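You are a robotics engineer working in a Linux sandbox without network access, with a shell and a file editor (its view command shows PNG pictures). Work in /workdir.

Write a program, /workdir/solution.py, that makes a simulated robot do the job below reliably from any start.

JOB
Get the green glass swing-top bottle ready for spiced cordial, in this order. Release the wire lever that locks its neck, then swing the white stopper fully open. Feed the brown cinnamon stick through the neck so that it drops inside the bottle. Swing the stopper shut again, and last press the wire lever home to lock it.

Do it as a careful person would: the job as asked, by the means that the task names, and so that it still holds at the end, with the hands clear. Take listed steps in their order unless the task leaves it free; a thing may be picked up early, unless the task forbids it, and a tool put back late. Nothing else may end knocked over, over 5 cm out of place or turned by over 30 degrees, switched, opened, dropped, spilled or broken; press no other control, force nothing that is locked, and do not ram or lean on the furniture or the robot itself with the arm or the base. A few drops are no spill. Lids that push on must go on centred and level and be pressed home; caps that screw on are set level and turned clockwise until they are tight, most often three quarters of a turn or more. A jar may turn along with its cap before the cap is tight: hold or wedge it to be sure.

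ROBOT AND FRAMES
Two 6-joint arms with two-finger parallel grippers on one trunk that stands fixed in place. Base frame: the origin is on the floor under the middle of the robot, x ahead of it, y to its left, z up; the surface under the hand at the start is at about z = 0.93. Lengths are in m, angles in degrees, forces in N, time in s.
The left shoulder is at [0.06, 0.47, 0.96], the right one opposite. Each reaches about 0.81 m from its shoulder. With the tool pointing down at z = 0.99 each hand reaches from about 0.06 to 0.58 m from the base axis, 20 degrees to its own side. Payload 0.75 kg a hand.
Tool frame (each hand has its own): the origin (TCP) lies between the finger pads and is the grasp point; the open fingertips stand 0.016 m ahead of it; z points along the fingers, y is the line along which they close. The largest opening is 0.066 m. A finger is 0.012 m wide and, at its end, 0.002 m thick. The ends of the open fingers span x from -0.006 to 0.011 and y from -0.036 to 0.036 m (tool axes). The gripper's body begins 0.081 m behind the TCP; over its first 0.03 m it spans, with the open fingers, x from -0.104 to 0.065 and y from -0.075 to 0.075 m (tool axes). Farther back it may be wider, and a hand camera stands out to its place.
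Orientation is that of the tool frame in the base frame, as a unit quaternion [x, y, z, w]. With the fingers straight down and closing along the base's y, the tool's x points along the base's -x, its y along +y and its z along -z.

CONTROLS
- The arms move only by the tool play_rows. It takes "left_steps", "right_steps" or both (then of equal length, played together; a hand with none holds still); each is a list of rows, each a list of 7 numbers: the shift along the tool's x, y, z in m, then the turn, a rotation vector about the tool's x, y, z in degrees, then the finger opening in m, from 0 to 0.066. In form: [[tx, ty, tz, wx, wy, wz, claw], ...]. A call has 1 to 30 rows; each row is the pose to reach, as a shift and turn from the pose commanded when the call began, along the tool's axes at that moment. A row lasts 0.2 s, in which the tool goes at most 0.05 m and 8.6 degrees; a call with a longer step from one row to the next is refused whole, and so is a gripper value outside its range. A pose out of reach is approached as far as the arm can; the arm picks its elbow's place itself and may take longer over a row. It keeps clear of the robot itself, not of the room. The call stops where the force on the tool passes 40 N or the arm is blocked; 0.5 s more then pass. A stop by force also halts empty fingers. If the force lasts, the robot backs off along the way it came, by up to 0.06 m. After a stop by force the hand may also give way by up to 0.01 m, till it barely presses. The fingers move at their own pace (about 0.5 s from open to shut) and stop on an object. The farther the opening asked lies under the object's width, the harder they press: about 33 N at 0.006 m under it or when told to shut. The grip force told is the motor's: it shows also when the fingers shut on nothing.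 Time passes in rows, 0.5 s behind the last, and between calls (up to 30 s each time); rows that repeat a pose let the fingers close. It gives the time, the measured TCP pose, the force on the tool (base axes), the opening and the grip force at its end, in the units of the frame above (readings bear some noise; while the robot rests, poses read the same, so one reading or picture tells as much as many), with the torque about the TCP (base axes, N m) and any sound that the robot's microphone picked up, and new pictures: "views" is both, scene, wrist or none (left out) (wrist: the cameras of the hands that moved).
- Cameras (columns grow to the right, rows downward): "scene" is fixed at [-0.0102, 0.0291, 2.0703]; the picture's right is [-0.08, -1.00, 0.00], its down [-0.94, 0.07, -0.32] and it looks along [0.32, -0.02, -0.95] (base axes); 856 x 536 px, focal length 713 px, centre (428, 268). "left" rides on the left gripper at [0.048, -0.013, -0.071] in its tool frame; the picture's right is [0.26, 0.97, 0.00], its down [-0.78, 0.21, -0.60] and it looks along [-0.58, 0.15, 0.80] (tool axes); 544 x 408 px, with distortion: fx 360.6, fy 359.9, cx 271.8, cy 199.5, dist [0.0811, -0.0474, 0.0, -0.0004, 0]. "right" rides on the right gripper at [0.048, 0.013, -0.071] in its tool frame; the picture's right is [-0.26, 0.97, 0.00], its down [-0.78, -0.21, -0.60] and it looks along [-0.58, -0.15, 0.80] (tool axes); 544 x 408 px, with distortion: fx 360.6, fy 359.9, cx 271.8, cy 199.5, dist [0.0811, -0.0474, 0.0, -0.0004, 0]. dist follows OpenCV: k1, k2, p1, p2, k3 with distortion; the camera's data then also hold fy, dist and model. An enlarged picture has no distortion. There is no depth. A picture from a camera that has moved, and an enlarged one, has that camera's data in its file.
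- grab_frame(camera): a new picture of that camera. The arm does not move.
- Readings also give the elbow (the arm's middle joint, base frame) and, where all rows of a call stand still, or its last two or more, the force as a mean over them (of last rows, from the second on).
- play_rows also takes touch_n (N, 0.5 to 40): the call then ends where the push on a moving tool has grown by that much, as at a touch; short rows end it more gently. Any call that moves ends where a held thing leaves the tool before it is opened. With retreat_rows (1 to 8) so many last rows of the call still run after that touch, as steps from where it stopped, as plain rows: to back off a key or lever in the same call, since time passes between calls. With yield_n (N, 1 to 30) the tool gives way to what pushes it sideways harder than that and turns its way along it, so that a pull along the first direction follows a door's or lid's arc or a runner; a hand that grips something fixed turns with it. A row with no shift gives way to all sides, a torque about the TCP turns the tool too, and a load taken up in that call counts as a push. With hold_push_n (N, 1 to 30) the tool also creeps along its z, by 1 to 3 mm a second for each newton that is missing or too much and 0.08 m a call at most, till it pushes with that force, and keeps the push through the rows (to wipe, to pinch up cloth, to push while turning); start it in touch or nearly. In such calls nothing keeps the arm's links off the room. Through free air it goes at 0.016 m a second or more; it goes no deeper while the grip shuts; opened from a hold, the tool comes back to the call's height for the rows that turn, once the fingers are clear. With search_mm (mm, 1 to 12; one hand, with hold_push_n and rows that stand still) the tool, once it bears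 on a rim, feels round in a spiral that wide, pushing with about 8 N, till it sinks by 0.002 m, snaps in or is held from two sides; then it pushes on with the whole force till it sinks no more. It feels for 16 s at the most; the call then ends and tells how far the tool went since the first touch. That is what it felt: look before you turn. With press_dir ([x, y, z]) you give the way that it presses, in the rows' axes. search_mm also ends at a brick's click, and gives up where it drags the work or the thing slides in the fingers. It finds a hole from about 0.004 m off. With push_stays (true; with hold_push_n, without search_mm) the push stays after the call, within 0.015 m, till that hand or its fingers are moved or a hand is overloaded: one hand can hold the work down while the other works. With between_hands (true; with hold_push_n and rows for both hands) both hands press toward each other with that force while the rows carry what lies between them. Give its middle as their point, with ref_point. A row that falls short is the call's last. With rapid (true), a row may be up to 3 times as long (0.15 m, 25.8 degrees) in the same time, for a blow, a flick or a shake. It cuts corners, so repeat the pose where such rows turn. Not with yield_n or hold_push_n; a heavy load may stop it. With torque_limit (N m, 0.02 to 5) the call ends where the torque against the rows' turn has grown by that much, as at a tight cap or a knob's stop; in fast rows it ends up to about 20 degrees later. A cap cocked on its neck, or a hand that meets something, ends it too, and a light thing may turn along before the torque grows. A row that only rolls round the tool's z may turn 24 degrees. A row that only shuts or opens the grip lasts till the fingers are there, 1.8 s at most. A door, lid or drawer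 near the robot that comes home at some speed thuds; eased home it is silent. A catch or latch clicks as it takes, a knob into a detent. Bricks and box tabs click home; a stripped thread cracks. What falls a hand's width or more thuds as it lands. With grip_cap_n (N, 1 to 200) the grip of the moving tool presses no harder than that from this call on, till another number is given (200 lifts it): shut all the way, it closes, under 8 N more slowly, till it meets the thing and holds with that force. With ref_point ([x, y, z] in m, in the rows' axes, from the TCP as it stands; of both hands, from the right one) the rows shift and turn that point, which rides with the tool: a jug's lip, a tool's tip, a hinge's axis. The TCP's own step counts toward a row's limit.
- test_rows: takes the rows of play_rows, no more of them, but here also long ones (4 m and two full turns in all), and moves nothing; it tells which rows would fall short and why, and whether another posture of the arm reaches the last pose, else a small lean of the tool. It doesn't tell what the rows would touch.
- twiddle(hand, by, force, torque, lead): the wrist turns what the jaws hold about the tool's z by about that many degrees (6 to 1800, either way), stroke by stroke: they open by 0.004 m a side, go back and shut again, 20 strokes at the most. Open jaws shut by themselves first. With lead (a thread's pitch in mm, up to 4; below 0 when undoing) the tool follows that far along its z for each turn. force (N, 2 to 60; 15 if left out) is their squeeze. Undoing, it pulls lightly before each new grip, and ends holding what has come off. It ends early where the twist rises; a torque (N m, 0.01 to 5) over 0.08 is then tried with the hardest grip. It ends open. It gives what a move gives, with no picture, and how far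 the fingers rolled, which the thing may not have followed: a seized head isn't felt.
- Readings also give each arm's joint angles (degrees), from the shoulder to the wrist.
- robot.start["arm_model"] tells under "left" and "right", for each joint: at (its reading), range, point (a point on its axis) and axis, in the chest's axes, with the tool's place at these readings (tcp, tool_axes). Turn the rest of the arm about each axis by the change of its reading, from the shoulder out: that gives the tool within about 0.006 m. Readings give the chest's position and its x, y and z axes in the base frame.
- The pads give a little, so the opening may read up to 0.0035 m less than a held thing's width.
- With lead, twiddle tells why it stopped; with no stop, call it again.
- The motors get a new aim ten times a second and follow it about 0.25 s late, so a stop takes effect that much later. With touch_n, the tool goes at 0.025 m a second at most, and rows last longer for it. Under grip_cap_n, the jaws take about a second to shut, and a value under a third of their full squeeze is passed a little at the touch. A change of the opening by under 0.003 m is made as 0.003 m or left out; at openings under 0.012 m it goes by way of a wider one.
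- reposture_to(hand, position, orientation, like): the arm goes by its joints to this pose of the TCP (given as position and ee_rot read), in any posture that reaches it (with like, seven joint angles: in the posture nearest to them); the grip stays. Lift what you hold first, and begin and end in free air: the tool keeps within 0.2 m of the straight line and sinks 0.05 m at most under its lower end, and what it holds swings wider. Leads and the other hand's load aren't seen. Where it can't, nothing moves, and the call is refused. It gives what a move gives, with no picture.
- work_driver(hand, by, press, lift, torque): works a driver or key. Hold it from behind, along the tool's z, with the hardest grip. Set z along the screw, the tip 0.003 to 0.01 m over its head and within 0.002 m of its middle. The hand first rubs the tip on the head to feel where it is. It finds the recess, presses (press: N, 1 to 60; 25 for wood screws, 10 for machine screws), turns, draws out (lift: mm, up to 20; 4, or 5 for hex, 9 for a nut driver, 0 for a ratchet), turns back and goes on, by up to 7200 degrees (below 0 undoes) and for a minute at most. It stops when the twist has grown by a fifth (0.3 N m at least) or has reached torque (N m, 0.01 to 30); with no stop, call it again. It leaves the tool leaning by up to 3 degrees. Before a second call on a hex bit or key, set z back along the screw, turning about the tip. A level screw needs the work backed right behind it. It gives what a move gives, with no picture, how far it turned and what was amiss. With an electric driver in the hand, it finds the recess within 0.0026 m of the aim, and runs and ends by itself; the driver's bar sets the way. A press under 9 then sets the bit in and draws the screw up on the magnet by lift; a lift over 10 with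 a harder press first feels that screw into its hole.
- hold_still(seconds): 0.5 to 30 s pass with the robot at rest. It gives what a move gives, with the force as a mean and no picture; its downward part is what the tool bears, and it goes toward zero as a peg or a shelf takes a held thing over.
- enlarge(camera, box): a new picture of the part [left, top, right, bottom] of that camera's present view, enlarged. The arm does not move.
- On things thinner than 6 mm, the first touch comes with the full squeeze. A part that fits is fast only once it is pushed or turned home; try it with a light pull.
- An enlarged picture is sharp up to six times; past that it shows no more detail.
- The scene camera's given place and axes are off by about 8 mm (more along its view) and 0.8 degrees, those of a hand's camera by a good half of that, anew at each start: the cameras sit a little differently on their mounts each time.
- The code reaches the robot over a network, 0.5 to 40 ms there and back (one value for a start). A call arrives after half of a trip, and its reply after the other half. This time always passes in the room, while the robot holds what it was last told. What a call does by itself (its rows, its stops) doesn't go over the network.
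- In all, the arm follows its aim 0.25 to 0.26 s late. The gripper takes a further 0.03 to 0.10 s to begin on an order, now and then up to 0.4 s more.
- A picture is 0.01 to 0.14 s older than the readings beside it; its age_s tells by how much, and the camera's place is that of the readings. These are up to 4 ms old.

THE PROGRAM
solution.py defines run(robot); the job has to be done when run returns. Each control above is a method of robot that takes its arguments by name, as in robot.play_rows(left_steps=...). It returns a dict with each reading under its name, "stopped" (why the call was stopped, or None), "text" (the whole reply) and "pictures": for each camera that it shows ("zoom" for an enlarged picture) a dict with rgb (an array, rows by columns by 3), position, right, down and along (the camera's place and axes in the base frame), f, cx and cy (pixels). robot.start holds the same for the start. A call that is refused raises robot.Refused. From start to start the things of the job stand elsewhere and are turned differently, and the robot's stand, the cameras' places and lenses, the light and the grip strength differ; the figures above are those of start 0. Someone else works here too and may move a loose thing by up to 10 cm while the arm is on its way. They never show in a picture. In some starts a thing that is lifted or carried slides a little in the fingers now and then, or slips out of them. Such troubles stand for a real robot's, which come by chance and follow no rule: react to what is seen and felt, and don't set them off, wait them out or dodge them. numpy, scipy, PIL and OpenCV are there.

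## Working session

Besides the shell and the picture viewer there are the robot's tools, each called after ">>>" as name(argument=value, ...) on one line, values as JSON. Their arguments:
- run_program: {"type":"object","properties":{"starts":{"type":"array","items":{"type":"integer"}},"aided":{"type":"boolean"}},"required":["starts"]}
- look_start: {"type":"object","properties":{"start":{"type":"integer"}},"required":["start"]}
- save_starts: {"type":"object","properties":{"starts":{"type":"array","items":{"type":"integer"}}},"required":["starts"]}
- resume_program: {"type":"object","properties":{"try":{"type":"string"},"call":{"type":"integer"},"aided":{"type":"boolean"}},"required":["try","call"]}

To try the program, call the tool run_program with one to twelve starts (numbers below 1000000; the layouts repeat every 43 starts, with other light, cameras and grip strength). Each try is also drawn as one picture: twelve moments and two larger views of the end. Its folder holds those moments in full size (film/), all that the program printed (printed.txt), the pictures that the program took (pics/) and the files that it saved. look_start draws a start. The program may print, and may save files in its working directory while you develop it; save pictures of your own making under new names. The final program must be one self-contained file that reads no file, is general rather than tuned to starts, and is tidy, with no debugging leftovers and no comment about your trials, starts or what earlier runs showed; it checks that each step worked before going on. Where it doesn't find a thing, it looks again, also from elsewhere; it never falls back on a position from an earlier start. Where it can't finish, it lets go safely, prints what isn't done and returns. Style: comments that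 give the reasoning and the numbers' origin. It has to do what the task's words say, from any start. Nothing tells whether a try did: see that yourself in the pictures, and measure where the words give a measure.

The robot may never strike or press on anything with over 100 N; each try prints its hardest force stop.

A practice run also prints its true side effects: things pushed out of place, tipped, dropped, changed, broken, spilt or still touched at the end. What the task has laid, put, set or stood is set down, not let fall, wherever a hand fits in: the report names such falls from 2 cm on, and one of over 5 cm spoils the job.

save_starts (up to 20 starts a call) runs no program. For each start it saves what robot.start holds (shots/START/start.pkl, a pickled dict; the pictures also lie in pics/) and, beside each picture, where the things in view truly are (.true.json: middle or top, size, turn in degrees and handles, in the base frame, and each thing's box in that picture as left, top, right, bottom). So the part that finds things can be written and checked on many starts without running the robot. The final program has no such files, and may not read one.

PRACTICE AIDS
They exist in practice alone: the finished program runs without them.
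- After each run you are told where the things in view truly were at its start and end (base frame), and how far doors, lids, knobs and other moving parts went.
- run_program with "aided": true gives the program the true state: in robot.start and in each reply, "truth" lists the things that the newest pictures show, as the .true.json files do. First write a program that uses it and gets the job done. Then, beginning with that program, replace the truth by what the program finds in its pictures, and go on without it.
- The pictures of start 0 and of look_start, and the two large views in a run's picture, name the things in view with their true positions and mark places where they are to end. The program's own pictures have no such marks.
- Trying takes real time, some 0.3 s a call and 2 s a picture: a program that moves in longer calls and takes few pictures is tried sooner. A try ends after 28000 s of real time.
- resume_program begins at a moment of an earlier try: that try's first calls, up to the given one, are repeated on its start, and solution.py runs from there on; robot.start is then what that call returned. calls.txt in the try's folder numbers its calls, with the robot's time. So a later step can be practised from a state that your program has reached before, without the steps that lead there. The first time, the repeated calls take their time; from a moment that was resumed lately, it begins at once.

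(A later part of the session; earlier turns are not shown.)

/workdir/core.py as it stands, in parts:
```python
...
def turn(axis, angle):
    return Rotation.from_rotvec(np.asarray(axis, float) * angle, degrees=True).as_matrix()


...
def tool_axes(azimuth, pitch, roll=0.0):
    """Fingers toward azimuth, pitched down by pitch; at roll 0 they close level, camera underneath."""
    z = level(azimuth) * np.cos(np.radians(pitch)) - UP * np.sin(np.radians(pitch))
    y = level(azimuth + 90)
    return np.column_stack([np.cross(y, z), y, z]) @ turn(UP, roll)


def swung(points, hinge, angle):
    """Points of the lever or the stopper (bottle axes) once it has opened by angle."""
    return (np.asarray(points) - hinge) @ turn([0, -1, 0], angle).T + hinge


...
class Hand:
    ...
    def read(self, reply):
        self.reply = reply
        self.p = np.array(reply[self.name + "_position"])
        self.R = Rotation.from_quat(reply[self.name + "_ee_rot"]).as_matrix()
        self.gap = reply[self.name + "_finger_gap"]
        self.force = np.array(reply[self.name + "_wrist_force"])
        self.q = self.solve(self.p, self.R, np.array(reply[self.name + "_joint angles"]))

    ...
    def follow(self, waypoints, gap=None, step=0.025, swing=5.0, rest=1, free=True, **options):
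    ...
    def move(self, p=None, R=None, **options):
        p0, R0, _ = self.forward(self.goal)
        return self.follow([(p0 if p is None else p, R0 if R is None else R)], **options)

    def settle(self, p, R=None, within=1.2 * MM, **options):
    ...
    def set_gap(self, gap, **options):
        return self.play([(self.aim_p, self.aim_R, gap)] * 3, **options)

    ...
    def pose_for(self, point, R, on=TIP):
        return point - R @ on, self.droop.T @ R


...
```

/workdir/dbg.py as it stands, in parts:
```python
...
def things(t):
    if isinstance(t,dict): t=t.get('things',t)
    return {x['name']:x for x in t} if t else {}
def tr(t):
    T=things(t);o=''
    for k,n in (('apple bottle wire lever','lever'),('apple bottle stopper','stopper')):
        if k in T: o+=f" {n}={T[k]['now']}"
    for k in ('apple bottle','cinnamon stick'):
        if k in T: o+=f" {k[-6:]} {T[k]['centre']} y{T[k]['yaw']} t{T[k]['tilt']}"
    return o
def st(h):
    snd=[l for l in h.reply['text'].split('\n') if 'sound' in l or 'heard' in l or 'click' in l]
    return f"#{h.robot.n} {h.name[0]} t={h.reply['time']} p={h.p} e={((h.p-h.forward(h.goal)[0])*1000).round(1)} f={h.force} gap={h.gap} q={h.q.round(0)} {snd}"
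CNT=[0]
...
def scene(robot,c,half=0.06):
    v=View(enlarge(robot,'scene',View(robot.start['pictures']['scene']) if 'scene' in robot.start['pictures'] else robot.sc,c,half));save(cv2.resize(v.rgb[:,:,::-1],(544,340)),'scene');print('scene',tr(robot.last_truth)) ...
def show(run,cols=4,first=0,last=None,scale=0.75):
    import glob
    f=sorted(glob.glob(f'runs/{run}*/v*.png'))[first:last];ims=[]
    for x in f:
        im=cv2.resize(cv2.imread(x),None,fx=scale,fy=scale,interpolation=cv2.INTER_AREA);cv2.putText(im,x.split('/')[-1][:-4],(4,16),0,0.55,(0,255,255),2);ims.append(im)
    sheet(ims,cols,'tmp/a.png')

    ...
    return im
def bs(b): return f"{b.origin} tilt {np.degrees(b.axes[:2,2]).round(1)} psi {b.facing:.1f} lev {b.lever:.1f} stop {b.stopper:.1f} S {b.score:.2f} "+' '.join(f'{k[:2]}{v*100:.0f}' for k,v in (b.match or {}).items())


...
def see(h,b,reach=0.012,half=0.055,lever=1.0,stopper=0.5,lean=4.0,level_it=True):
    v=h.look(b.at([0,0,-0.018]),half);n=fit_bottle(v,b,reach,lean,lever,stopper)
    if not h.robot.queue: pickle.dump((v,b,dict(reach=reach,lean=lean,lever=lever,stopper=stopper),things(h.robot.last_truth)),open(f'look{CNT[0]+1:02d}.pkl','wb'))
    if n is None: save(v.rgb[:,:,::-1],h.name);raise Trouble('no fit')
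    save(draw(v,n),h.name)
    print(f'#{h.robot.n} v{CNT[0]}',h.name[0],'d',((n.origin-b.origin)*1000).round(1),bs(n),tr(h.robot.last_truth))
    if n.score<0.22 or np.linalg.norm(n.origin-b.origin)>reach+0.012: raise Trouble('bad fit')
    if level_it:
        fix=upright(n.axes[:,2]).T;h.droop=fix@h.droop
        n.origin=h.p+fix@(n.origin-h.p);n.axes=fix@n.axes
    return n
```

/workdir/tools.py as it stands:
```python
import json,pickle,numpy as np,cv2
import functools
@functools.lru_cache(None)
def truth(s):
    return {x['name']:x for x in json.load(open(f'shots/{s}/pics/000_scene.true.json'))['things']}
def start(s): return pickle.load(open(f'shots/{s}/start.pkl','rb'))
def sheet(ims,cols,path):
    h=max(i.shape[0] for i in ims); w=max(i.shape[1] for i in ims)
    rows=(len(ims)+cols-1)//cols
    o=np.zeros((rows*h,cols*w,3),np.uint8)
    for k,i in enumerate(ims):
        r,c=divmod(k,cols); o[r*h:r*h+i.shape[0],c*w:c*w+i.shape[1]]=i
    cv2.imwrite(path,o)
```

>>> run_program(starts=[23], aided=true)

```text
start 23: the program ran to its end; ended at 41 s after 43 calls; force stops 0; side effects: swing bottle is still touched; picture: runs/012_start23/film.png
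truly, at the start (base frame, m): apple bottle wire lever middle [0.388, 0.018, 1.107], turned to -0.0 degrees (shut 0.0, open 60.0); apple bottle stopper middle [0.371, 0.021, 1.142], turned to -0.0 degrees (shut 0.0, open 130.0); cinnamon stick middle [0.459, -0.055, 0.934], turned 146.0 degrees; apple bottle middle [0.372, 0.021, 1.032], turned 80.0 degrees; coffee mill crank middle [0.66, -0.506, 1.119], turned to -0.0 degrees (shut 0.0, open 360.0); pistachio middle [0.613, 0.497, 0.941], turned -86.0 degrees; pistachio middle [0.619, 0.474, 0.942], turned -68.0 degrees; pistachio middle [0.617, 0.527, 0.942], turned 174.0 degrees; pistachio middle [0.626, 0.484, 0.941], turned -33.0 degrees; grey bowl middle [0.635, 0.497, 0.962], turned 0.0 degrees; pistachio middle [0.624, 0.516, 0.941], turned -148.0 degrees; pistachio middle [0.634, 0.469, 0.942], turned 30.0 degrees; pistachio middle [0.636, 0.497, 0.941], turned 92.0 degrees; grounds cup middle [0.636, -0.45, 0.967], turned -90.0 degrees; coffee mill middle [0.66, -0.45, 1.011], turned -90.0 degrees; pistachio middle [0.635, 0.531, 0.943], turned 116.0 degrees
truly, at the end (base frame, m): apple bottle wire lever middle [0.392, 0.015, 1.126], turned to 55.3 degrees (shut 0.0, open 60.0); apple bottle stopper middle [0.372, 0.018, 1.142], turned to -0.0 degrees (shut 0.0, open 130.0); cinnamon stick middle [0.459, -0.055, 0.934], turned 146.0 degrees; apple bottle middle [0.372, 0.019, 1.033], turned 80.0 degrees; drawer unit top drawer middle [0.469, 0.068, 0.762], slid to 0.0 (shut 0.0, open 0.4)
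truly, parts that move: apple bottle wire lever turns from 0 (shut) to 60 (open) degrees: -0 at the start, -0 to 55.3 on the way, 55.3 at the end; apple bottle stopper turns from 0 (shut) to 130 (open) degrees: -0 at the start, -0 to -0 on the way, -0 at the end; coffee mill crank turns from 0 (shut) to 360 (open) degrees: -0 at the start, -0 to -0 on the way, -0 at the end; drawer unit top drawer slides from 0 (shut) to 400 (open) mm: 0 at the start, 0 to 0 on the way, 0 at the end; baking cabinet top drawer slides from 0 (shut) to 400 (open) mm: 0 at the start, 0 to 0 on the way, 0 at the end
0208 1.133 ] tilt [ 0.5 -0.6] psi -11.1 lev 2.9 stop -0.3 S 0.58 gl47 le59 ba64 ca41 ga74 re73  lever=1.3 stopper=-0.0 bottle [0.372, 0.02, 1.033] y80.0 t1  stick [0.459, -0.055, 0.934] y146.0 t0
-0.036 #31 r t=32.2 p=[0.4118 0.0011 1.1235] e=[-0.   0.7 -6. ] f=[-20.6 -12.2  -5.2] gap=0.0659 q=[ 34.  37.   0.  60. -91. -82.  -5.] []
[-1.8  1.   3.4]
#32 v11 r d [-0.3 -0.2  0.2] [0.3776 0.0208 1.1327] tilt [-0.5  0.2] psi -11.2 lev 2.1 stop -0.6 S 0.57 gl48 le58 ba59 ca44 ga73 re72  lever=1.0 stopper=-0.0 bottle [0.372, 0.02, 1.033] y80.0 t1  stick [0.459, -0.055, 0.934] y146.0 t0
-0.028 #33 r t=33.8 p=[ 0.416  -0.0001  1.1323] e=[ 2.4  0.1 -5.8] f=[-16.   -8.9  -3.6] gap=0.0659 q=[ 33.  37.   0.  58. -91. -82.  -4.] []
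[-1.3  1.   3.6]
#34 v12 r d [-1.1  0.3  0.5] [0.3767 0.021  1.1336] tilt [ 1.7 -2.4] psi -10.7 lev 18.0 stop -0.0 S 0.55 gl35 le65 ba54 ca40 ga79 re77  lever=17.1 stopper=-0.0 bottle [0.372, 0.019, 1.033] y80.0 t1  stick [0.459, -0.055, 0.934] y146.0 t0
-0.018 #35 r t=35.4 p=[ 0.4159 -0.0002  1.1388] e=[ 2.4 -0.3 -7.8] f=[1.  1.9 3.4] gap=0.0659 q=[ 33.  37.  -0.  58. -88. -82.  -4.] []
[-0.5  1.3  2.6]
#36 v13 r d [-0.1  0.3 -0.2] [0.3766 0.0213 1.1314] tilt [-1.3  1. ] psi -10.5 lev 29.3 stop -0.2 S 0.58 gl34 le73 ba53 ca39 ga85 re78  lever=29.5 stopper=-0.0 bottle [0.372, 0.019, 1.033] y80.0 t1  stick [0.459, -0.055, 0.934] y146.0 t0
-0.008 #37 r t=37.3 p=[0.4176 0.001  1.148 ] e=[ 4.3  0.4 -9.7] f=[ 0.2 -0.5 -6.7] gap=0.0659 q=[ 33.  37.   0.  56. -90. -82.  -2.] []
[-1.8  0.7  2.7]
#38 v14 r d [-0.3  0.2 -0. ] [0.3761 0.0216 1.1326] tilt [1.  0.5] psi -10.1 lev 44.4 stop -0.4 S 0.52 gl21 le69 ba49 ca45 ga79 re71  lever=43.7 stopper=-0.0 bottle [0.372, 0.019, 1.033] y80.0 t1  stick [0.459, -0.055, 0.934] y146.0 t0
-0.003 #39 r t=38.6 p=[0.4173 0.0014 1.1548] e=[ 4.   0.3 -7.3] f=[-1.5 -3.6 -6.6] gap=0.0659 q=[ 33.  37.   0.  54. -90. -82.   0.] []
[-1.   1.8  3.7]
#40 v15 r d [ 0.5 -0.2  0. ] [0.3768 0.0215 1.1321] tilt [ 0.1 -0.5] psi -10.6 lev 56.1 stop -0.5 S 0.55 gl19 le69 ba51 ca59 ga78 re69  lever=54.9 stopper=-0.0 bottle [0.372, 0.019, 1.033] y80.0 t1  stick [0.459, -0.055, 0.934] y146.0 t0
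#42 v16 r d [-0.3  0.8 -0.2] [0.3765 0.022  1.1317] tilt [0.5 0.2] psi -13.2 lev 57.1 stop -0.6 S 0.56 gl43 le63 ba51 ca49 ga83 re75  lever=55.3 stopper=-0.0 bottle [0.372, 0.019, 1.033] y80.0 t1  stick [0.459, -0.055, 0.934] y146.0 t0
scene  lever=55.3 stopper=-0.0 bottle [0.372, 0.019, 1.033] y80.0 t1  stick [0.459, -0.055, 0.934] y146.0 t0
```

```bash
cd /workdir; sed -e 's/ bottle \[.*//' runs/012_start23/printed.txt | head -36 | cut -c1-200; python3 -c "
from dbg import *
show('012',4,3,None,0.7)"
```

```text
0.9428571428571428 [ 0.0467 -0.0095 -0.0739]
0.9714285714285714 [ 0.0446  0.0053 -0.0696]
#1 l t=3.8 p=[0.2836 0.1476 1.0933] e=[ 0. -0.  0.] f=[ 5.6 -9.9  0.8] gap=0.0659 q=[ 56. -22.  -0. 145.   1. -31.  -1.] []
   settle [-0.   0.7 -5.9] [-0.7  0.2  0.3]
#4 v1 l d [-2.3 -5.1 -6.5] [0.3697 0.0159 1.13  ] tilt [ 0.4 -2.6] psi -8.3 lev 0.1 stop 0.0 S 0.47 gl65 le29 ba55 ca47 ga46 re50  lever=-0.0 stopper=-0.0
   settle [-0.3 -0.1 -2.1] [-0.1  0.3 -1.9] [0.2 0.3 0.5]
#8 v2 l d [ 0.8  0.1 -0.8] [0.3701 0.0187 1.1346] tilt [-0.1 -0.1] psi -12.4 lev -0.3 stop 0.2 S 0.43 gl60 le33 ba51 ca34 ga40 re37  lever=-0.0 stopper=-0.0
   settle [-0.4  0.1  0.1]
#9 l t=11.5 p=[0.3676 0.0221 1.0725] e=[-0.4  0.1  0.1] f=[-8.4 10.8 -1.4] gap=0.0659 q=[ 56.   7.   0. 117.   1. -32.  -2.] []
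#10 v3 l d [-0.7  1.2 -1.9] [0.3695 0.02   1.1327] tilt [-0.7  0.3] psi -11.0 lev -1.0 stop 0.1 S 0.41 gl58 le37 ba57 ca28 ga48 re5  lever=-0.0 stopper=-0.0
#11 l t=13.2 p=[0.3688 0.0222 1.0725] e=[0.8 0.2 0.1] f=[-6.8 12.1  0.4] gap=0.054 q=[ 56.   7.   0. 117.   2. -32.  -3.] []
#12 v4 l d [ 0.4 -0.6 -0.3] [0.3707 0.0191 1.1324] tilt [ 0.2 -0.1] psi -10.8 lev -1.2 stop -0.2 S 0.39 gl54 le36 ba56 ca24 ga48 re5  lever=-0.0 stopper=-0.0
scene  lever=-0.0 stopper=-0.0
#14 r t=18.2 p=[ 0.4547 -0.1044  1.1276] e=[0. 0. 0.] f=[-19.5  -5.3  -2.4] gap=0.0659 q=[ 21.  34.  -0.  65. -91. -93.  -9.] []
   settle [ 1.   0.6 -8.6] [ 1.3  1.  -6.6] [ 0.8  0.9 -2.1] [ 0.2 -0.3 -2.6]
#19 v6 r d [ 6.9  0.8 -5.5] [0.3789 0.0218 1.131 ] tilt [-0.1  1.3] psi -11.6 lev 0.6 stop -0.3 S 0.61 gl56 le63 ba43 ca65 ga72 re73  lever=0.0 stopper=-0.0
   settle [-0.9 -2.5  8.6] [ 0.1  0.1 -0.1]
#22 v7 r d [-0.4 -0.6 -0.5] [0.3785 0.021  1.1327] tilt [-0.2 -0. ] psi -11.5 lev 1.0 stop -0.3 S 0.58 gl48 le59 ba58 ca47 ga74 re74  lever=0.0 stopper=-0.0
   settle [ 0.6 -0.7  1.4] [-0.4  0.4  1.4] [-0.4  0.5  1.3] [-0.2  0.4  1.2]
#26 r t=29.1 p=[0.409  0.0013 1.12  ] e=[-0.2  0.4  1.2] f=[-7.7 -4.7  1.3] gap=0.0659 q=[ 34.  36.   0.  62. -90. -81.  -8.] []
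#27 v8 r d [ 0.2 -0.2 -0.3] [0.3787 0.0207 1.1325] tilt [-0.2  0.5] psi -11.4 lev 1.2 stop -0.4 S 0.57 gl46 le59 ba60 ca46 ga74 re72  lever=-0.0 stopper=-0.0
scene  lever=-0.0 stopper=-0.0
-0.041 #29 r t=30.8 p=[0.4091 0.0003 1.1236] e=[-1.1 -0.1 -1.2] f=[-10.3  -6.5  -6.5] gap=0.0659 q=[ 34.  36.   0.  61. -91. -81.  -6.] []
[-1.1  1.5  4.2]
#30 v10 r d [-0.8  0.2  0.2] [0.378  0.0208 1.133 ] tilt [ 0.5 -0.6] psi -11.1 lev 2.9 stop -0.3 S 0.58 gl47 le59 ba64 ca41 ga74 re73  lever=1.3 stopper=-0.0
-0.036 #31 r t=32.2 p=[0.4118 0.0011 1.1235] e=[-0.   0.7 -6. ] f=[-20.6 -12.2  -5.2] gap=0.0659 q=[ 34.  37.   0.  60. -91. -82.  -5.] []
[-1.8  1.   3.4]
#32 v11 r d [-0.3 -0.2  0.2] [0.3776 0.0208 1.1327] tilt [-0.5  0.2] psi -11.2 lev 2.1 stop -0.6 S 0.57 gl48 le58 ba59 ca44 ga73 re72  lever=1.0 stopper=-0.0
-0.028 #33 r t=33.8 p=[ 0.416  -0.0001  1.1323] e=[ 2.4  0.1 -5.8] f=[-16.   -8.9  -3.6] gap=0.0659 q=[ 33.  37.   0.  58. -91. -82.  -4.] []
[-1.3  1.   3.6]
#34 v12 r d [-1.1  0.3  0.5] [0.3767 0.021  1.1336] tilt [ 1.7 -2.4] psi -10.7 lev 18.0 stop -0.0 S 0.55 gl35 le65 ba54 ca40 ga79 re77  lever=17.1 stopper=-0.0
-0.018 #35 r t=35.4 p=[ 0.4159 -0.0002  1.1388] e=[ 2.4 -0.3 -7.8] f=[1.  1.9 3.4] gap=0.0659 q=[ 33.  37.  -0.  58. -88. -82.  -4.] []
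[-0.5  1.3  2.6]
#36 v13 r d [-0.1  0.3 -0.2] [0.3766 0.0213 1.1314] tilt [-1.3  1. ] psi -10.5 lev 29.3 stop -0.2 S 0.58 gl34 le73 ba53 ca39 ga85 re78  lever=29.5 stopper=-0.0
-0.008 #37 r t=37.3 p=[0.4176 0.001  1.148 ] e=[ 4.3  0.4 -9.7] f=[ 0.2 -0.5 -6.7] gap=0.0659 q=[ 33.  37.   0.  56. -90. -82.  -2.] []
[-1.8  0.7  2.7]
```

View /workdir/tmp/a.png

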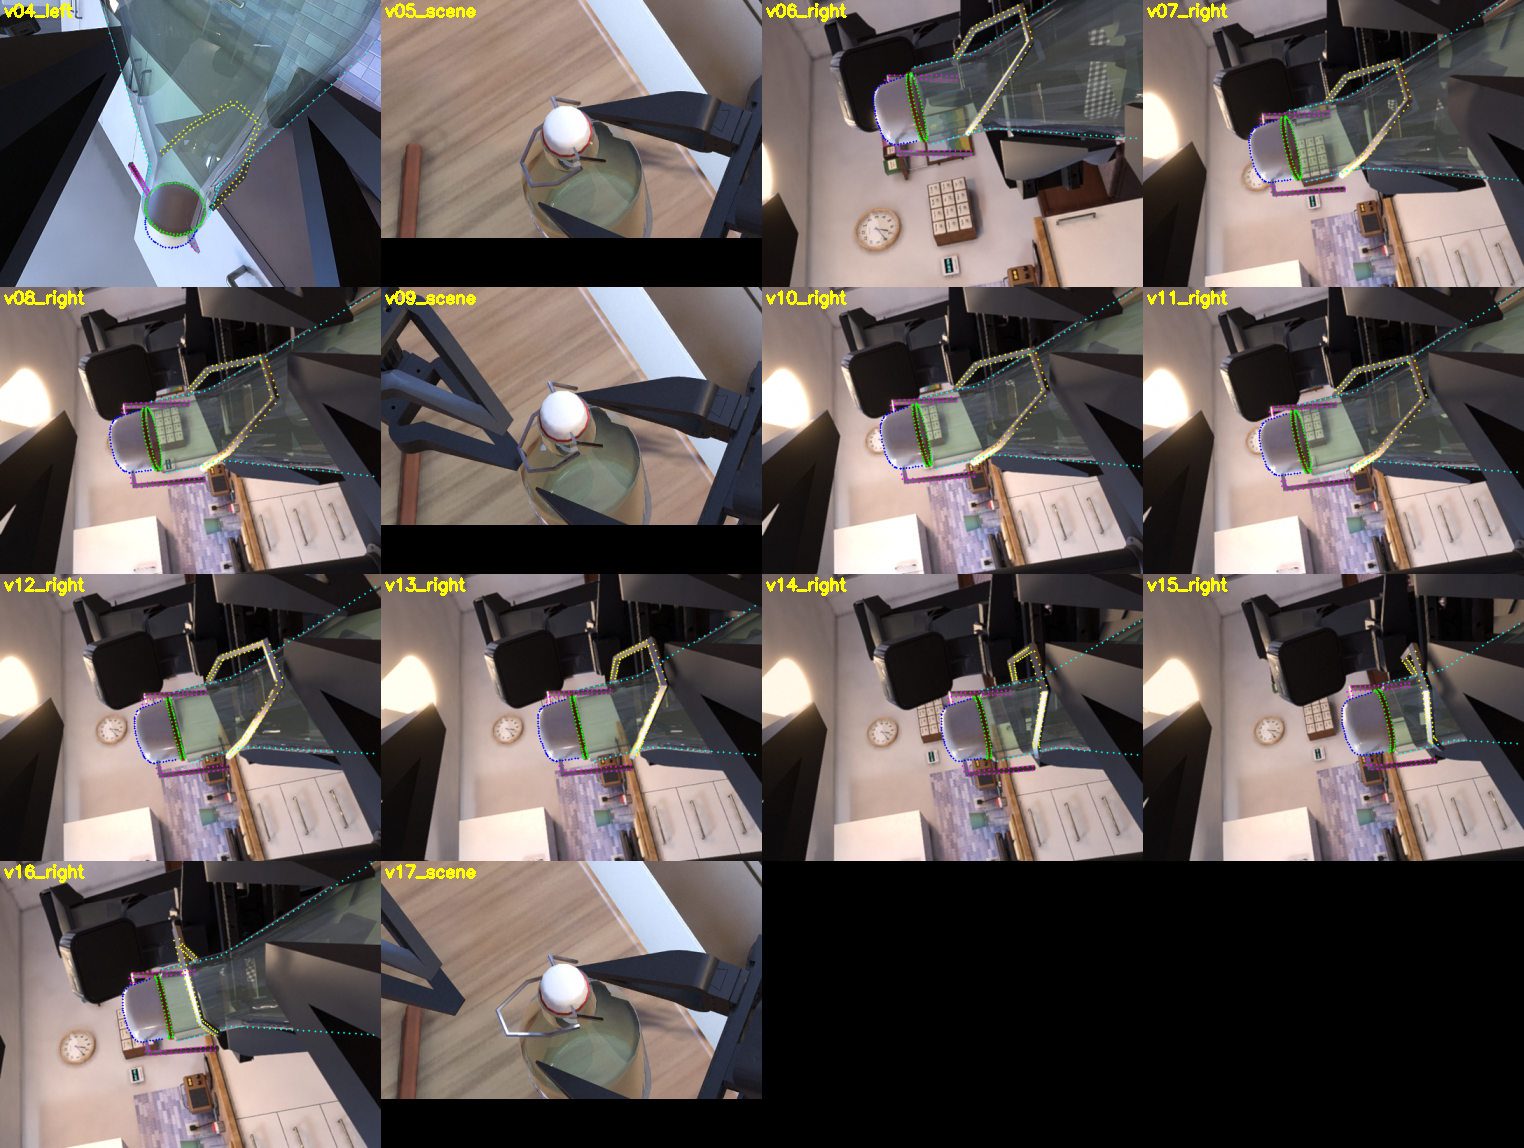

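```bash
cd /workdir; cat >> solution.py <<'E'
    R.move(*R.pose_for(br.at([0.029,-0.002,-0.012]),A,corner),step=0.01)
    R.move(*R.pose_for(br.at([0.029,-0.002,0.003]),A,corner),step=0.004,free=False);br=see(R,br,lever=15)
    R.move(*R.pose_for(br.at([0.029,-0.002,-0.012])-z*0.04,A,corner),step=0.01)
    G=np.array([0.0028,0,0.010])
    def pinch(angle,back=0.0):
        return R.pose_for(br.at(swung([0,-back,0.008],STOPPER_HINGE,angle)),br.axes@turn([0,-1,0],angle)@tool_axes(90,0,0),G)
    for d in (0.07,0.025):
        R.settle(*pinch(0,d));print(st(R));br=see(R,br,0.02)
    R.settle(*pinch(0),step=0.006,gap=0.05);print(st(R));br=see(R,br)
    R.set_gap(0.0,grip_cap_n=15);print(st(R));br=see(R,br);scene(robot,c)
    for a0,a1 in ((0,20),(20,50),(50,90),(90,120),(120,135)):
        R.follow([pinch(a) for a in np.arange(a0+5,a1+1,5)],free=False);print(a1,st(R));L.read(R.reply);print(L.force)
        br.stopper=a1;br=see(R,br,stopper=12,level_it=False)
    R.set_gap(0.035);br=see(R,br,stopper=5);scene(robot,c)
    R.move(*pinch(130,0.03),step=0.01);R.set_gap(0.066);br=see(R,br,stopper=5)
E
echo "012 43" > tmp/resume.txt
```

```text
(no output)
```

>>> resume_program(try="012_start23", call=43, aided=true)

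```text
start 23: the program crashed; ended at 41 s after 0 calls; force stops 0; side effects: swing bottle is still touched; picture: runs/013_start23/film.png
truly, at the start (base frame, m): apple bottle wire lever middle [0.388, 0.018, 1.107], turned to -0.0 degrees (shut 0.0, open 60.0); apple bottle stopper middle [0.371, 0.021, 1.142], turned to -0.0 degrees (shut 0.0, open 130.0); cinnamon stick middle [0.459, -0.055, 0.934], turned 146.0 degrees; apple bottle middle [0.372, 0.021, 1.032], turned 80.0 degrees; coffee mill crank middle [0.66, -0.506, 1.119], turned to -0.0 degrees (shut 0.0, open 360.0); pistachio middle [0.613, 0.497, 0.941], turned -86.0 degrees; pistachio middle [0.619, 0.474, 0.942], turned -68.0 degrees; pistachio middle [0.617, 0.527, 0.942], turned 174.0 degrees; pistachio middle [0.626, 0.484, 0.941], turned -33.0 degrees; grey bowl middle [0.635, 0.497, 0.962], turned 0.0 degrees; pistachio middle [0.624, 0.516, 0.941], turned -148.0 degrees; pistachio middle [0.634, 0.469, 0.942], turned 30.0 degrees; pistachio middle [0.636, 0.497, 0.941], turned 92.0 degrees; grounds cup middle [0.636, -0.45, 0.967], turned -90.0 degrees; coffee mill middle [0.66, -0.45, 1.011], turned -90.0 degrees; pistachio middle [0.635, 0.531, 0.943], turned 116.0 degrees
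truly, at the end (base frame, m): apple bottle wire lever middle [0.392, 0.015, 1.126], turned to 55.3 degrees (shut 0.0, open 60.0); apple bottle stopper middle [0.372, 0.018, 1.142], turned to -0.0 degrees (shut 0.0, open 130.0); cinnamon stick middle [0.459, -0.055, 0.934], turned 146.0 degrees; apple bottle middle [0.372, 0.019, 1.033], turned 80.0 degrees; drawer unit top drawer middle [0.469, 0.068, 0.762], slid to 0.0 (shut 0.0, open 0.4)
truly, parts that move: apple bottle wire lever turns from 0 (shut) to 60 (open) degrees: -0 at the start, -0 to 55.3 on the way, 55.3 at the end; apple bottle stopper turns from 0 (shut) to 130 (open) degrees: -0 at the start, -0 to -0 on the way, -0 at the end; coffee mill crank turns from 0 (shut) to 360 (open) degrees: -0 at the start, -0 to -0 on the way, -0 at the end; drawer unit top drawer slides from 0 (shut) to 400 (open) mm: 0 at the start, 0 to 0 on the way, 0 at the end; baking cabinet top drawer slides from 0 (shut) to 400 (open) mm: 0 at the start, 0 to 0 on the way, 0 at the end
Traceback (most recent call last):
  File "solution.py", line 7, in run
    robot=Tape(robot)
  File "/workdir/dbg.py", line 57, in __init__
    assert abs(self.queue[-1][1]['time']-robot.start['time'])<0.3,(self.queue[-1][1]['time'],robot.start['time'])
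               ~~~~~~~~~~~~~~~~~^^^^^^^^
KeyError: 'time'
```

```bash
cd /workdir; python3 - <<'E'
s=open('dbg.py').read()
s=s.replace("assert abs(self.queue[-1][1]['time']-robot.start['time'])<0.3,(self.queue[-1][1]['time'],robot.start['time'])","assert abs(self.queue[-1][1].get('time',robot.start['time'])-robot.start['time'])<0.3")
s=s.replace("""print(f'#{h.robot.n} v{CNT[0]}',h.name[0],'d',((n.origin-b.origin)*1000).round(1),bs(n),tr(h.robot.last_truth))""","""print(f'#{h.robot.n} v{CNT[0]}',h.name[0],'d',((n.origin-b.origin)*1000).round(1),bs(n,1),tr(h.robot.last_truth,1))""")
s=s.replace("def bs(b): return","def bs(b,short=0):\n    if short: return f\"tilt {np.degrees(b.axes[:2,2]).round(1)} psi {b.facing:.0f} L{b.lever:.0f} S{b.stopper:.0f} ={b.score:.2f}\"\n    return")
s=s.replace("def tr(t):\n    T=things(t);o=''","def tr(t,short=0):\n    T=things(t);o=''")
s=s.replace("""o+=f" {n}={T[k]['now']}\"""","""o+=f" {n[0].upper()}{T[k]['now']:.0f}\"""")
s=s.replace("for k in ('apple bottle','cinnamon stick'):","for k in ('apple bottle','cinnamon stick')[:2-short]:")
s=s.replace("""f" {k[-6:]} {T[k]['centre']} y""","""f" {T[k]['centre']} y""")
open('dbg.py','w').write(s)
E
```

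```text
(no output)
```

>>> resume_program(try="012_start23", call=43, aided=true)

```text
start 23: the program ran to its end; ended at 85 s after 35 calls; force stops 0; side effects: swing bottle is still touched; picture: runs/014_start23/film.png
truly, at the start (base frame, m): apple bottle wire lever middle [0.388, 0.018, 1.107], turned to -0.0 degrees (shut 0.0, open 60.0); apple bottle stopper middle [0.371, 0.021, 1.142], turned to -0.0 degrees (shut 0.0, open 130.0); cinnamon stick middle [0.459, -0.055, 0.934], turned 146.0 degrees; apple bottle middle [0.372, 0.021, 1.032], turned 80.0 degrees; coffee mill crank middle [0.66, -0.506, 1.119], turned to -0.0 degrees (shut 0.0, open 360.0); pistachio middle [0.613, 0.497, 0.941], turned -86.0 degrees; pistachio middle [0.619, 0.474, 0.942], turned -68.0 degrees; pistachio middle [0.617, 0.527, 0.942], turned 174.0 degrees; pistachio middle [0.626, 0.484, 0.941], turned -33.0 degrees; grey bowl middle [0.635, 0.497, 0.962], turned 0.0 degrees; pistachio middle [0.624, 0.516, 0.941], turned -148.0 degrees; pistachio middle [0.634, 0.469, 0.942], turned 30.0 degrees; pistachio middle [0.636, 0.497, 0.941], turned 92.0 degrees; grounds cup middle [0.636, -0.45, 0.967], turned -90.0 degrees; coffee mill middle [0.66, -0.45, 1.011], turned -90.0 degrees; pistachio middle [0.635, 0.531, 0.943], turned 116.0 degrees
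truly, at the end (base frame, m): apple bottle wire lever middle [0.392, 0.017, 1.128], turned to 59.7 degrees (shut 0.0, open 60.0); apple bottle stopper middle [0.34, 0.026, 1.141], turned to 130.0 degrees (shut 0.0, open 130.0); cinnamon stick middle [0.459, -0.055, 0.934], turned 146.0 degrees; apple bottle middle [0.374, 0.019, 1.033], turned 81.0 degrees; drawer unit top drawer middle [0.469, 0.068, 0.762], slid to 0.0 (shut 0.0, open 0.4)
truly, parts that move: apple bottle wire lever turns from 0 (shut) to 60 (open) degrees: -0 at the start, -0 to 60 on the way, 59.7 at the end; apple bottle stopper turns from 0 (shut) to 130 (open) degrees: -0 at the start, -0 to 130 on the way, 130 at the end; coffee mill crank turns from 0 (shut) to 360 (open) degrees: -0 at the start, -0 to -0 on the way, -0 at the end; drawer unit top drawer slides from 0 (shut) to 400 (open) mm: 0 at the start, 0 to 0 on the way, 0 at the end
0 S-0 [0.373, 0.019, 1.033] y80.0 t1
   settle [ 0.6 -0.8 -0.9] [ 0.2  0.5 -0.8]
#54 r t=58.8 p=[ 0.3707 -0.0118  1.1454] e=[ 0.2  0.5 -0.8] f=[-10.2 -10.6  -2.3] gap=0.0659 q=[ 43.   8.   0. 100. -74. -41.  64.] []
#55 v20 r d [-0.2 -1.2 -1.6] tilt [-0.4  0.1] psi -11 L60 S-1 =0.54  L60 S-0 [0.374, 0.019, 1.033] y80.0 t1
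   settle [-0.7  1.1 -0.4] [ 0.3  0.8 -1. ] [0.5 0.9 0. ]
#58 r t=62.4 p=[0.3736 0.0122 1.1446] e=[0.5 0.9 0. ] f=[8.1 9.1 0.2] gap=0.05 q=[ 46.  10.   0.  97. -69. -36.  61.] []
#59 v21 r d [-0.7 -0.4 -0.8] tilt [-0.4 -0.6] psi -8 L59 S-1 =0.48  L60 S-0 [0.374, 0.019, 1.033] y80.0 t1
#60 r t=65.3 p=[0.3728 0.0119 1.1438] e=[-0.3  0.6 -0.8] f=[ 5.2  8.2 -1. ] gap=0.0223 q=[ 46.  10.  -0.  97. -70. -36.  61.] []
#61 v22 r d [0.5 1.4 0.6] tilt [0.6 1.5] psi -9 L59 S-1 =0.46  L60 S-0 [0.374, 0.019, 1.033] y80.0 t1
scene  L60 S-0 [0.374, 0.019, 1.033] y80.0 t1 [0.459, -0.055, 0.934] y146.0 t0
20 #63 r t=67.7 p=[0.3681 0.013  1.1493] e=[ 0.3 -0.2 -0.3] f=[11.  12.2  1.9] gap=0.0223 q=[ 46.  10.   0.  96. -76. -37.  47.] []
[ 0.4 -0.5  2.3]
#64 v24 r d [ 0.4 -0.6 -1. ] tilt [-0.2 -2.3] psi -10 L59 S20 =0.44  L60 S20 [0.374, 0.019, 1.033] y80.0 t1
50 #65 r t=70.9 p=[0.3573 0.0149 1.151 ] e=[-0.1  1.  -0.4] f=[11.9 10.2 -0.2] gap=0.0223 q=[ 48.   9.  -0.  99. -67. -36.  10.] []
[0.2 0.1 2.4]
#66 v25 r d [ 0.1 -0.3 -0.7] tilt [-1.5 -1.1] psi -10 L59 S47 =0.47  L60 S49 [0.374, 0.019, 1.033] y81.0 t1
90 #67 r t=74.3 p=[0.343  0.0173 1.1449] e=[-0.3  0.7 -0.7] f=[10.9 11.8  0. ] gap=0.022 q=[ 49.   7.   0. 101. -65. -34. -34.] []
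[ 1.3 -0.1  2.2]
#68 v26 r d [ 0.3 -0.5 -1.4] tilt [ 0.9 -0.9] psi -11 L59 S91 =0.50  L60 S91 [0.374, 0.019, 1.033] y81.0 t1
120 #69 r t=76.8 p=[0.3366 0.0174 1.1361] e=[-0.9 -0.3 -0.6] f=[-0.7 -0.6  1.8] gap=0.022 q=[ 50.   7.  -0. 103. -63. -33. -64.] []
[0.4 0.1 2.4]
#70 v27 r d [-0.7  0.1 -0.3] tilt [-0.3 -1.7] psi -12 L59 S117 =0.44  L60 S118 [0.374, 0.019, 1.033] y81.0 t1
135 #71 r t=78.9 p=[0.3352 0.0184 1.1302] e=[-0.  -0.7  0.1] f=[-1.8 -0.8  4.1] gap=0.022 q=[ 51.   7.   0. 105. -56. -33. -86.] []
[ 0.3 -0.1  2.1]
#72 v28 r d [ 0.4  0.1 -0.1] tilt [-0.9 -2. ] psi -11 L59 S129 =0.44  L60 S130 [0.374, 0.019, 1.033] y81.0 t1
#74 v29 r d [-0.2 -0.4  0.3] tilt [-1.8 -1.7] psi -11 L59 S128 =0.49  L60 S130 [0.374, 0.019, 1.033] y81.0 t1
scene  L60 S130 [0.374, 0.019, 1.033] y81.0 t1 [0.459, -0.055, 0.934] y146.0 t0
#78 v31 r d [ 0.5 -2.4 -0. ] tilt [1.3 1.2] psi -12 L59 S128 =0.58  L60 S130 [0.374, 0.019, 1.033] y81.0 t1
```

```bash
cd /workdir; python3 -c "
from dbg import *
show('014',4,19,None,0.7)"
```

```text
(no output)
```

View /workdir/tmp/a.png

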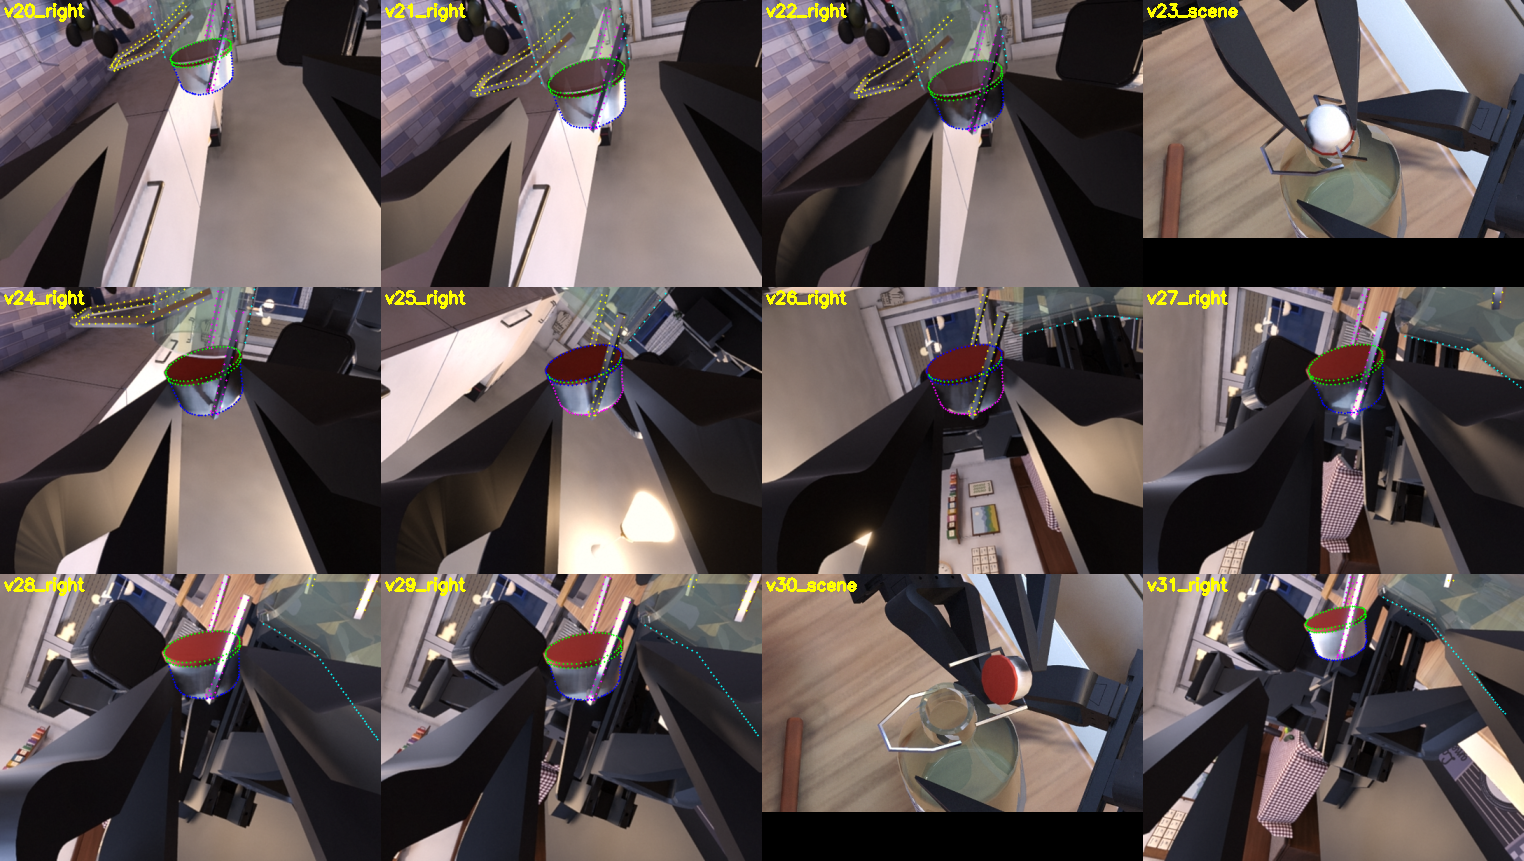

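```bash
cd /workdir; tail -2 runs/014_start23/calls.txt; cat >> solution.py <<'E'
    R.settle(*pinch(130,0.02),gap=0.032);br=see(R,br,stopper=5)
    R.settle(*pinch(130),step=0.006);print(st(R));br=see(R,br)
    R.set_gap(0.0);print(st(R))
    for a0,a1 in ((130,20),(20,-5)):
        R.follow([pinch(a) for a in np.arange(a0-5,a1-1,-5)],free=False);print(a1,st(R))
        br.stopper=max(a1,0);br=see(R,br,stopper=12,level_it=False)
    R.set_gap(0.04);R.move(*pinch(0,0.06),step=0.01);br=see(R,br,stopper=5)
    A=br.axes@tool_axes(125,0,-90);z=A[:,2]
    corner=np.array([-0.0022,0.002,0.016])
    def press(angle,back=0.0,inward=0.005):
        bar=swung([0.027,0,-0.0409],LEVER_HINGE,angle)
        return R.pose_for(br.at(bar+[-inward,0,0.004])-z*back,A,corner)
    R.settle(*press(68,0.04),gap=0.066);br=see(R,br)
    R.settle(*press(68,0.015),gap=0.066);br=see(R,br)
    R.settle(*press(68),gap=0.0,step=0.006);print(st(R));br=see(R,br);scene(robot,c)
    for a in (40,20,10,0,-7,-14,-21):
        R.move(*press(a),step=0.003,free=False);print(a,st(R));L.read(R.reply);print(L.force);br.lever=max(a,0);br=see(R,br,lever=10,level_it=False)
        if things(robot.last_truth)['apple bottle wire lever']['now']<0.5:break
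    scene(robot,c);print(R.reply['text'][-300:])
    R.move(*press(10,0.03),step=0.01);br=see(R,br,lever=10)
E
echo "014 78" > tmp/resume.txt
```

```text
77 85.0 s play_rows
78 85.0 s enlarge
```

>>> resume_program(try="014_start23", call=78, aided=true)

```text
start 23: the program crashed; ended at 133 s after 31 calls; force stops 0; side effects: swing bottle is still touched; swing bottle clip is still touched; swing bottle clip does not stay where it was left; picture: runs/015_start23/film.png
truly, at the start (base frame, m): apple bottle wire lever middle [0.388, 0.018, 1.107], turned to -0.0 degrees (shut 0.0, open 60.0); apple bottle stopper middle [0.371, 0.021, 1.142], turned to -0.0 degrees (shut 0.0, open 130.0); cinnamon stick middle [0.459, -0.055, 0.934], turned 146.0 degrees; apple bottle middle [0.372, 0.021, 1.032], turned 80.0 degrees; coffee mill crank middle [0.66, -0.506, 1.119], turned to -0.0 degrees (shut 0.0, open 360.0); pistachio middle [0.613, 0.497, 0.941], turned -86.0 degrees; pistachio middle [0.619, 0.474, 0.942], turned -68.0 degrees; pistachio middle [0.617, 0.527, 0.942], turned 174.0 degrees; pistachio middle [0.626, 0.484, 0.941], turned -33.0 degrees; grey bowl middle [0.635, 0.497, 0.962], turned 0.0 degrees; pistachio middle [0.624, 0.516, 0.941], turned -148.0 degrees; pistachio middle [0.634, 0.469, 0.942], turned 30.0 degrees; pistachio middle [0.636, 0.497, 0.941], turned 92.0 degrees; grounds cup middle [0.636, -0.45, 0.967], turned -90.0 degrees; coffee mill middle [0.66, -0.45, 1.011], turned -90.0 degrees; pistachio middle [0.635, 0.531, 0.943], turned 116.0 degrees
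truly, at the end (base frame, m): apple bottle wire lever middle [0.386, 0.014, 1.124], turned to 42.6 degrees (shut 0.0, open 60.0); apple bottle stopper middle [0.364, 0.018, 1.143], turned to -0.0 degrees (shut 0.0, open 130.0); cinnamon stick middle [0.459, -0.055, 0.934], turned 146.0 degrees; apple bottle middle [0.371, 0.016, 1.034], turned 79.0 degrees; drawer unit top drawer middle [0.469, 0.068, 0.762], slid to 0.0 (shut 0.0, open 0.4)
truly, parts that move: apple bottle wire lever turns from 0 (shut) to 60 (open) degrees: -0 at the start, -0 to 60 on the way, 42.6 at the end; apple bottle stopper turns from 0 (shut) to 130 (open) degrees: -0 at the start, -0 to 130 on the way, -0 at the end; coffee mill crank turns from 0 (shut) to 360 (open) degrees: -0 at the start, -0 to -0 on the way, -0 at the end; drawer unit top drawer slides from 0 (shut) to 400 (open) mm: 0 at the start, 0 to 0 on the way, 0 at the end
 1.8  2.9] tilt [ 4.6 -0.9] psi -9 L59 S21 =0.44  L60 S22 [0.374, 0.019, 1.033] y81.0 t1
-5 #89 r t=110.3 p=[0.3754 0.0098 1.146 ] e=[ 1.5 -0.7  5.7] f=[-8.6 -6.8  2.1] gap=0.0216 q=[ 45.  11.  -0.  97. -68. -39.  65.] ['heard: thud']
#90 v35 r d [1.8 1.4 1.9] tilt [4.3 1.2] psi -9 L58 S-1 =0.46  L60 S-0 [0.374, 0.019, 1.033] y81.0 t1
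#93 v36 r d [ 1.2 -0.6  0.5] tilt [4.9 0.5] psi -8 L58 S-1 =0.53  L58 S0 [0.374, 0.019, 1.033] y81.0 t1
   settle [-1.1  1.   1.2] [-0.  -0.1  0.4]
#96 v37 r d [1.4 1.7 1.8] tilt [ 0.4 -1.2] psi -11 L58 S-1 =0.56  L58 S-0 [0.374, 0.019, 1.033] y81.0 t1
   settle [ 0.5 -1.4  0.7] [ 0.9 -0.2 -0.6]
#99 v38 r d [-1.8  0.5 -0.8] tilt [ 0.9 -0.8] psi -13 L59 S-1 =0.54  L58 S-0 [0.374, 0.019, 1.033] y81.0 t1
   settle [ 0.1 -0.1 -1.4] [ 0.4  1.2 -1. ] [-0.5  1.4 -7.5] [-2.1  1.1 -5.4]
#103 r t=127.4 p=[0.4107 0.0054 1.1331] e=[-2.1  1.1 -5.4] f=[-20.7  -9.7 -15.9] gap=0.0036 q=[ 34.  39.   0.  55. -92. -83.  -2.] []
#104 v39 r d [-18.8   5.4   5.3] tilt [-0.1 -3.5] psi -15 L58 S-1 =0.25  L60 S-0 [0.374, 0.017, 1.037] y80.0 t3
scene  L60 S-0 [0.374, 0.017, 1.037] y80.0 t3 [0.459, -0.055, 0.934] y146.0 t0
40 #106 r t=129.9 p=[0.4079 0.0032 1.1286] e=[10.5 -4.8  3.2] f=[25.3 12.8  0.2] gap=0.004 q=[ 34.  37.  -0.  62. -85. -82. -10.] []
[-1.4  0.3  2.8]
#107 v41 r d [-0.6 -1.8 -1.8] tilt [ 4.8 -2.9] psi -12 L61 S-0 =0.28  L60 S-0 [0.372, 0.017, 1.034] y80.0 t3
20 #108 r t=132.8 p=[0.4075 0.0014 1.1185] e=[15.  -8.5  9.7] f=[20.7  7.4  0.5] gap=0.004 q=[ 34.  37.   0.  65. -84. -82. -13.] []
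[-2.3  0.7  2.7]
#109 v42 r d [  8.6  -4.5 -13.1] tilt [ 6.1 -2.3] psi -13 L-7 S-0 =0.18  L43 S-0 [0.371, 0.016, 1.034] y79.0 t4
Traceback (most recent call last):
  File "solution.py", line 59, in run
    R.move(*press(a),step=0.003,free=False);print(a,st(R));L.read(R.reply);print(L.force);br.lever=max(a,0);br=see(R,br,lever=10,level_it=False)
                                                                                                               ~~~^^^^^^^^^^^^^^^^^^^^^^^^^^^^^^
  File "/workdir/dbg.py", line 79, in see
    if n.score<0.22 or np.linalg.norm(n.origin-b.origin)>reach+0.012: raise Trouble('bad fit')
                                                                      ^^^^^^^^^^^^^^^^^^^^^^^^
core.Trouble: bad fit
```

```bash
cd /workdir; head -14 runs/015_start23/printed.txt | cut -c1-200; python3 -c "
from dbg import *
show('015',4,31,None,0.7)"
```

```text
-- live from call 79
#78 v31 r d [ 0.5 -2.4 -0. ] tilt [1.3 1.2] psi -12 L59 S128 =0.58  L60 S130 [0.374, 0.019, 1.033] y81.0 t1
   settle [-0.7 -1.4  1.3] [-0.2 -0.5  1.4] [-0.8  0.3  0.8]
#82 v32 r d [-0.3  0.5  1.3] tilt [-3.9 -0.7] psi -11 L59 S125 =0.50  L60 S130 [0.374, 0.019, 1.033] y81.0 t1
   settle [-0.4 -0.5  0.7]
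#83 r t=96.7 p=[0.3353 0.0156 1.1315] e=[-0.4 -0.5  0.7] f=[ -7.3 -11.   -0.5] gap=0.0324 q=[ 51.   7.   0. 105. -58. -34. -84.] []
#84 v33 r d [-0.1  0.  -0.4] tilt [-0.2 -0.3] psi -12 L59 S125 =0.47  L60 S130 [0.374, 0.019, 1.033] y81.0 t1
#85 r t=98.8 p=[0.3357 0.0161 1.1308] e=[ 0. -0. -0.] f=[ -6.1 -10.8  -0.1] gap=0.0223 q=[ 51.   7.  -0. 105. -58. -34. -84.] []
20 #87 r t=107.3 p=[0.3659 0.0114 1.1494] e=[-1.5  1.2  5.3] f=[-10.6  -7.8   0.3] gap=0.022 q=[ 47.   9.  -0.  99. -65. -36.  33.] []
#88 v34 r d [-1.2  1.8  2.9] tilt [ 4.6 -0.9] psi -9 L59 S21 =0.44  L60 S22 [0.374, 0.019, 1.033] y81.0 t1
-5 #89 r t=110.3 p=[0.3754 0.0098 1.146 ] e=[ 1.5 -0.7  5.7] f=[-8.6 -6.8  2.1] gap=0.0216 q=[ 45.  11.  -0.  97. -68. -39.  65.] ['heard: thud']
#90 v35 r d [1.8 1.4 1.9] tilt [4.3 1.2] psi -9 L58 S-1 =0.46  L60 S-0 [0.374, 0.019, 1.033] y81.0 t1
#93 v36 r d [ 1.2 -0.6  0.5] tilt [4.9 0.5] psi -8 L58 S-1 =0.53  L58 S0 [0.374, 0.019, 1.033] y81.0 t1
   settle [-1.1  1.   1.2] [-0.  -0.1  0.4]
```

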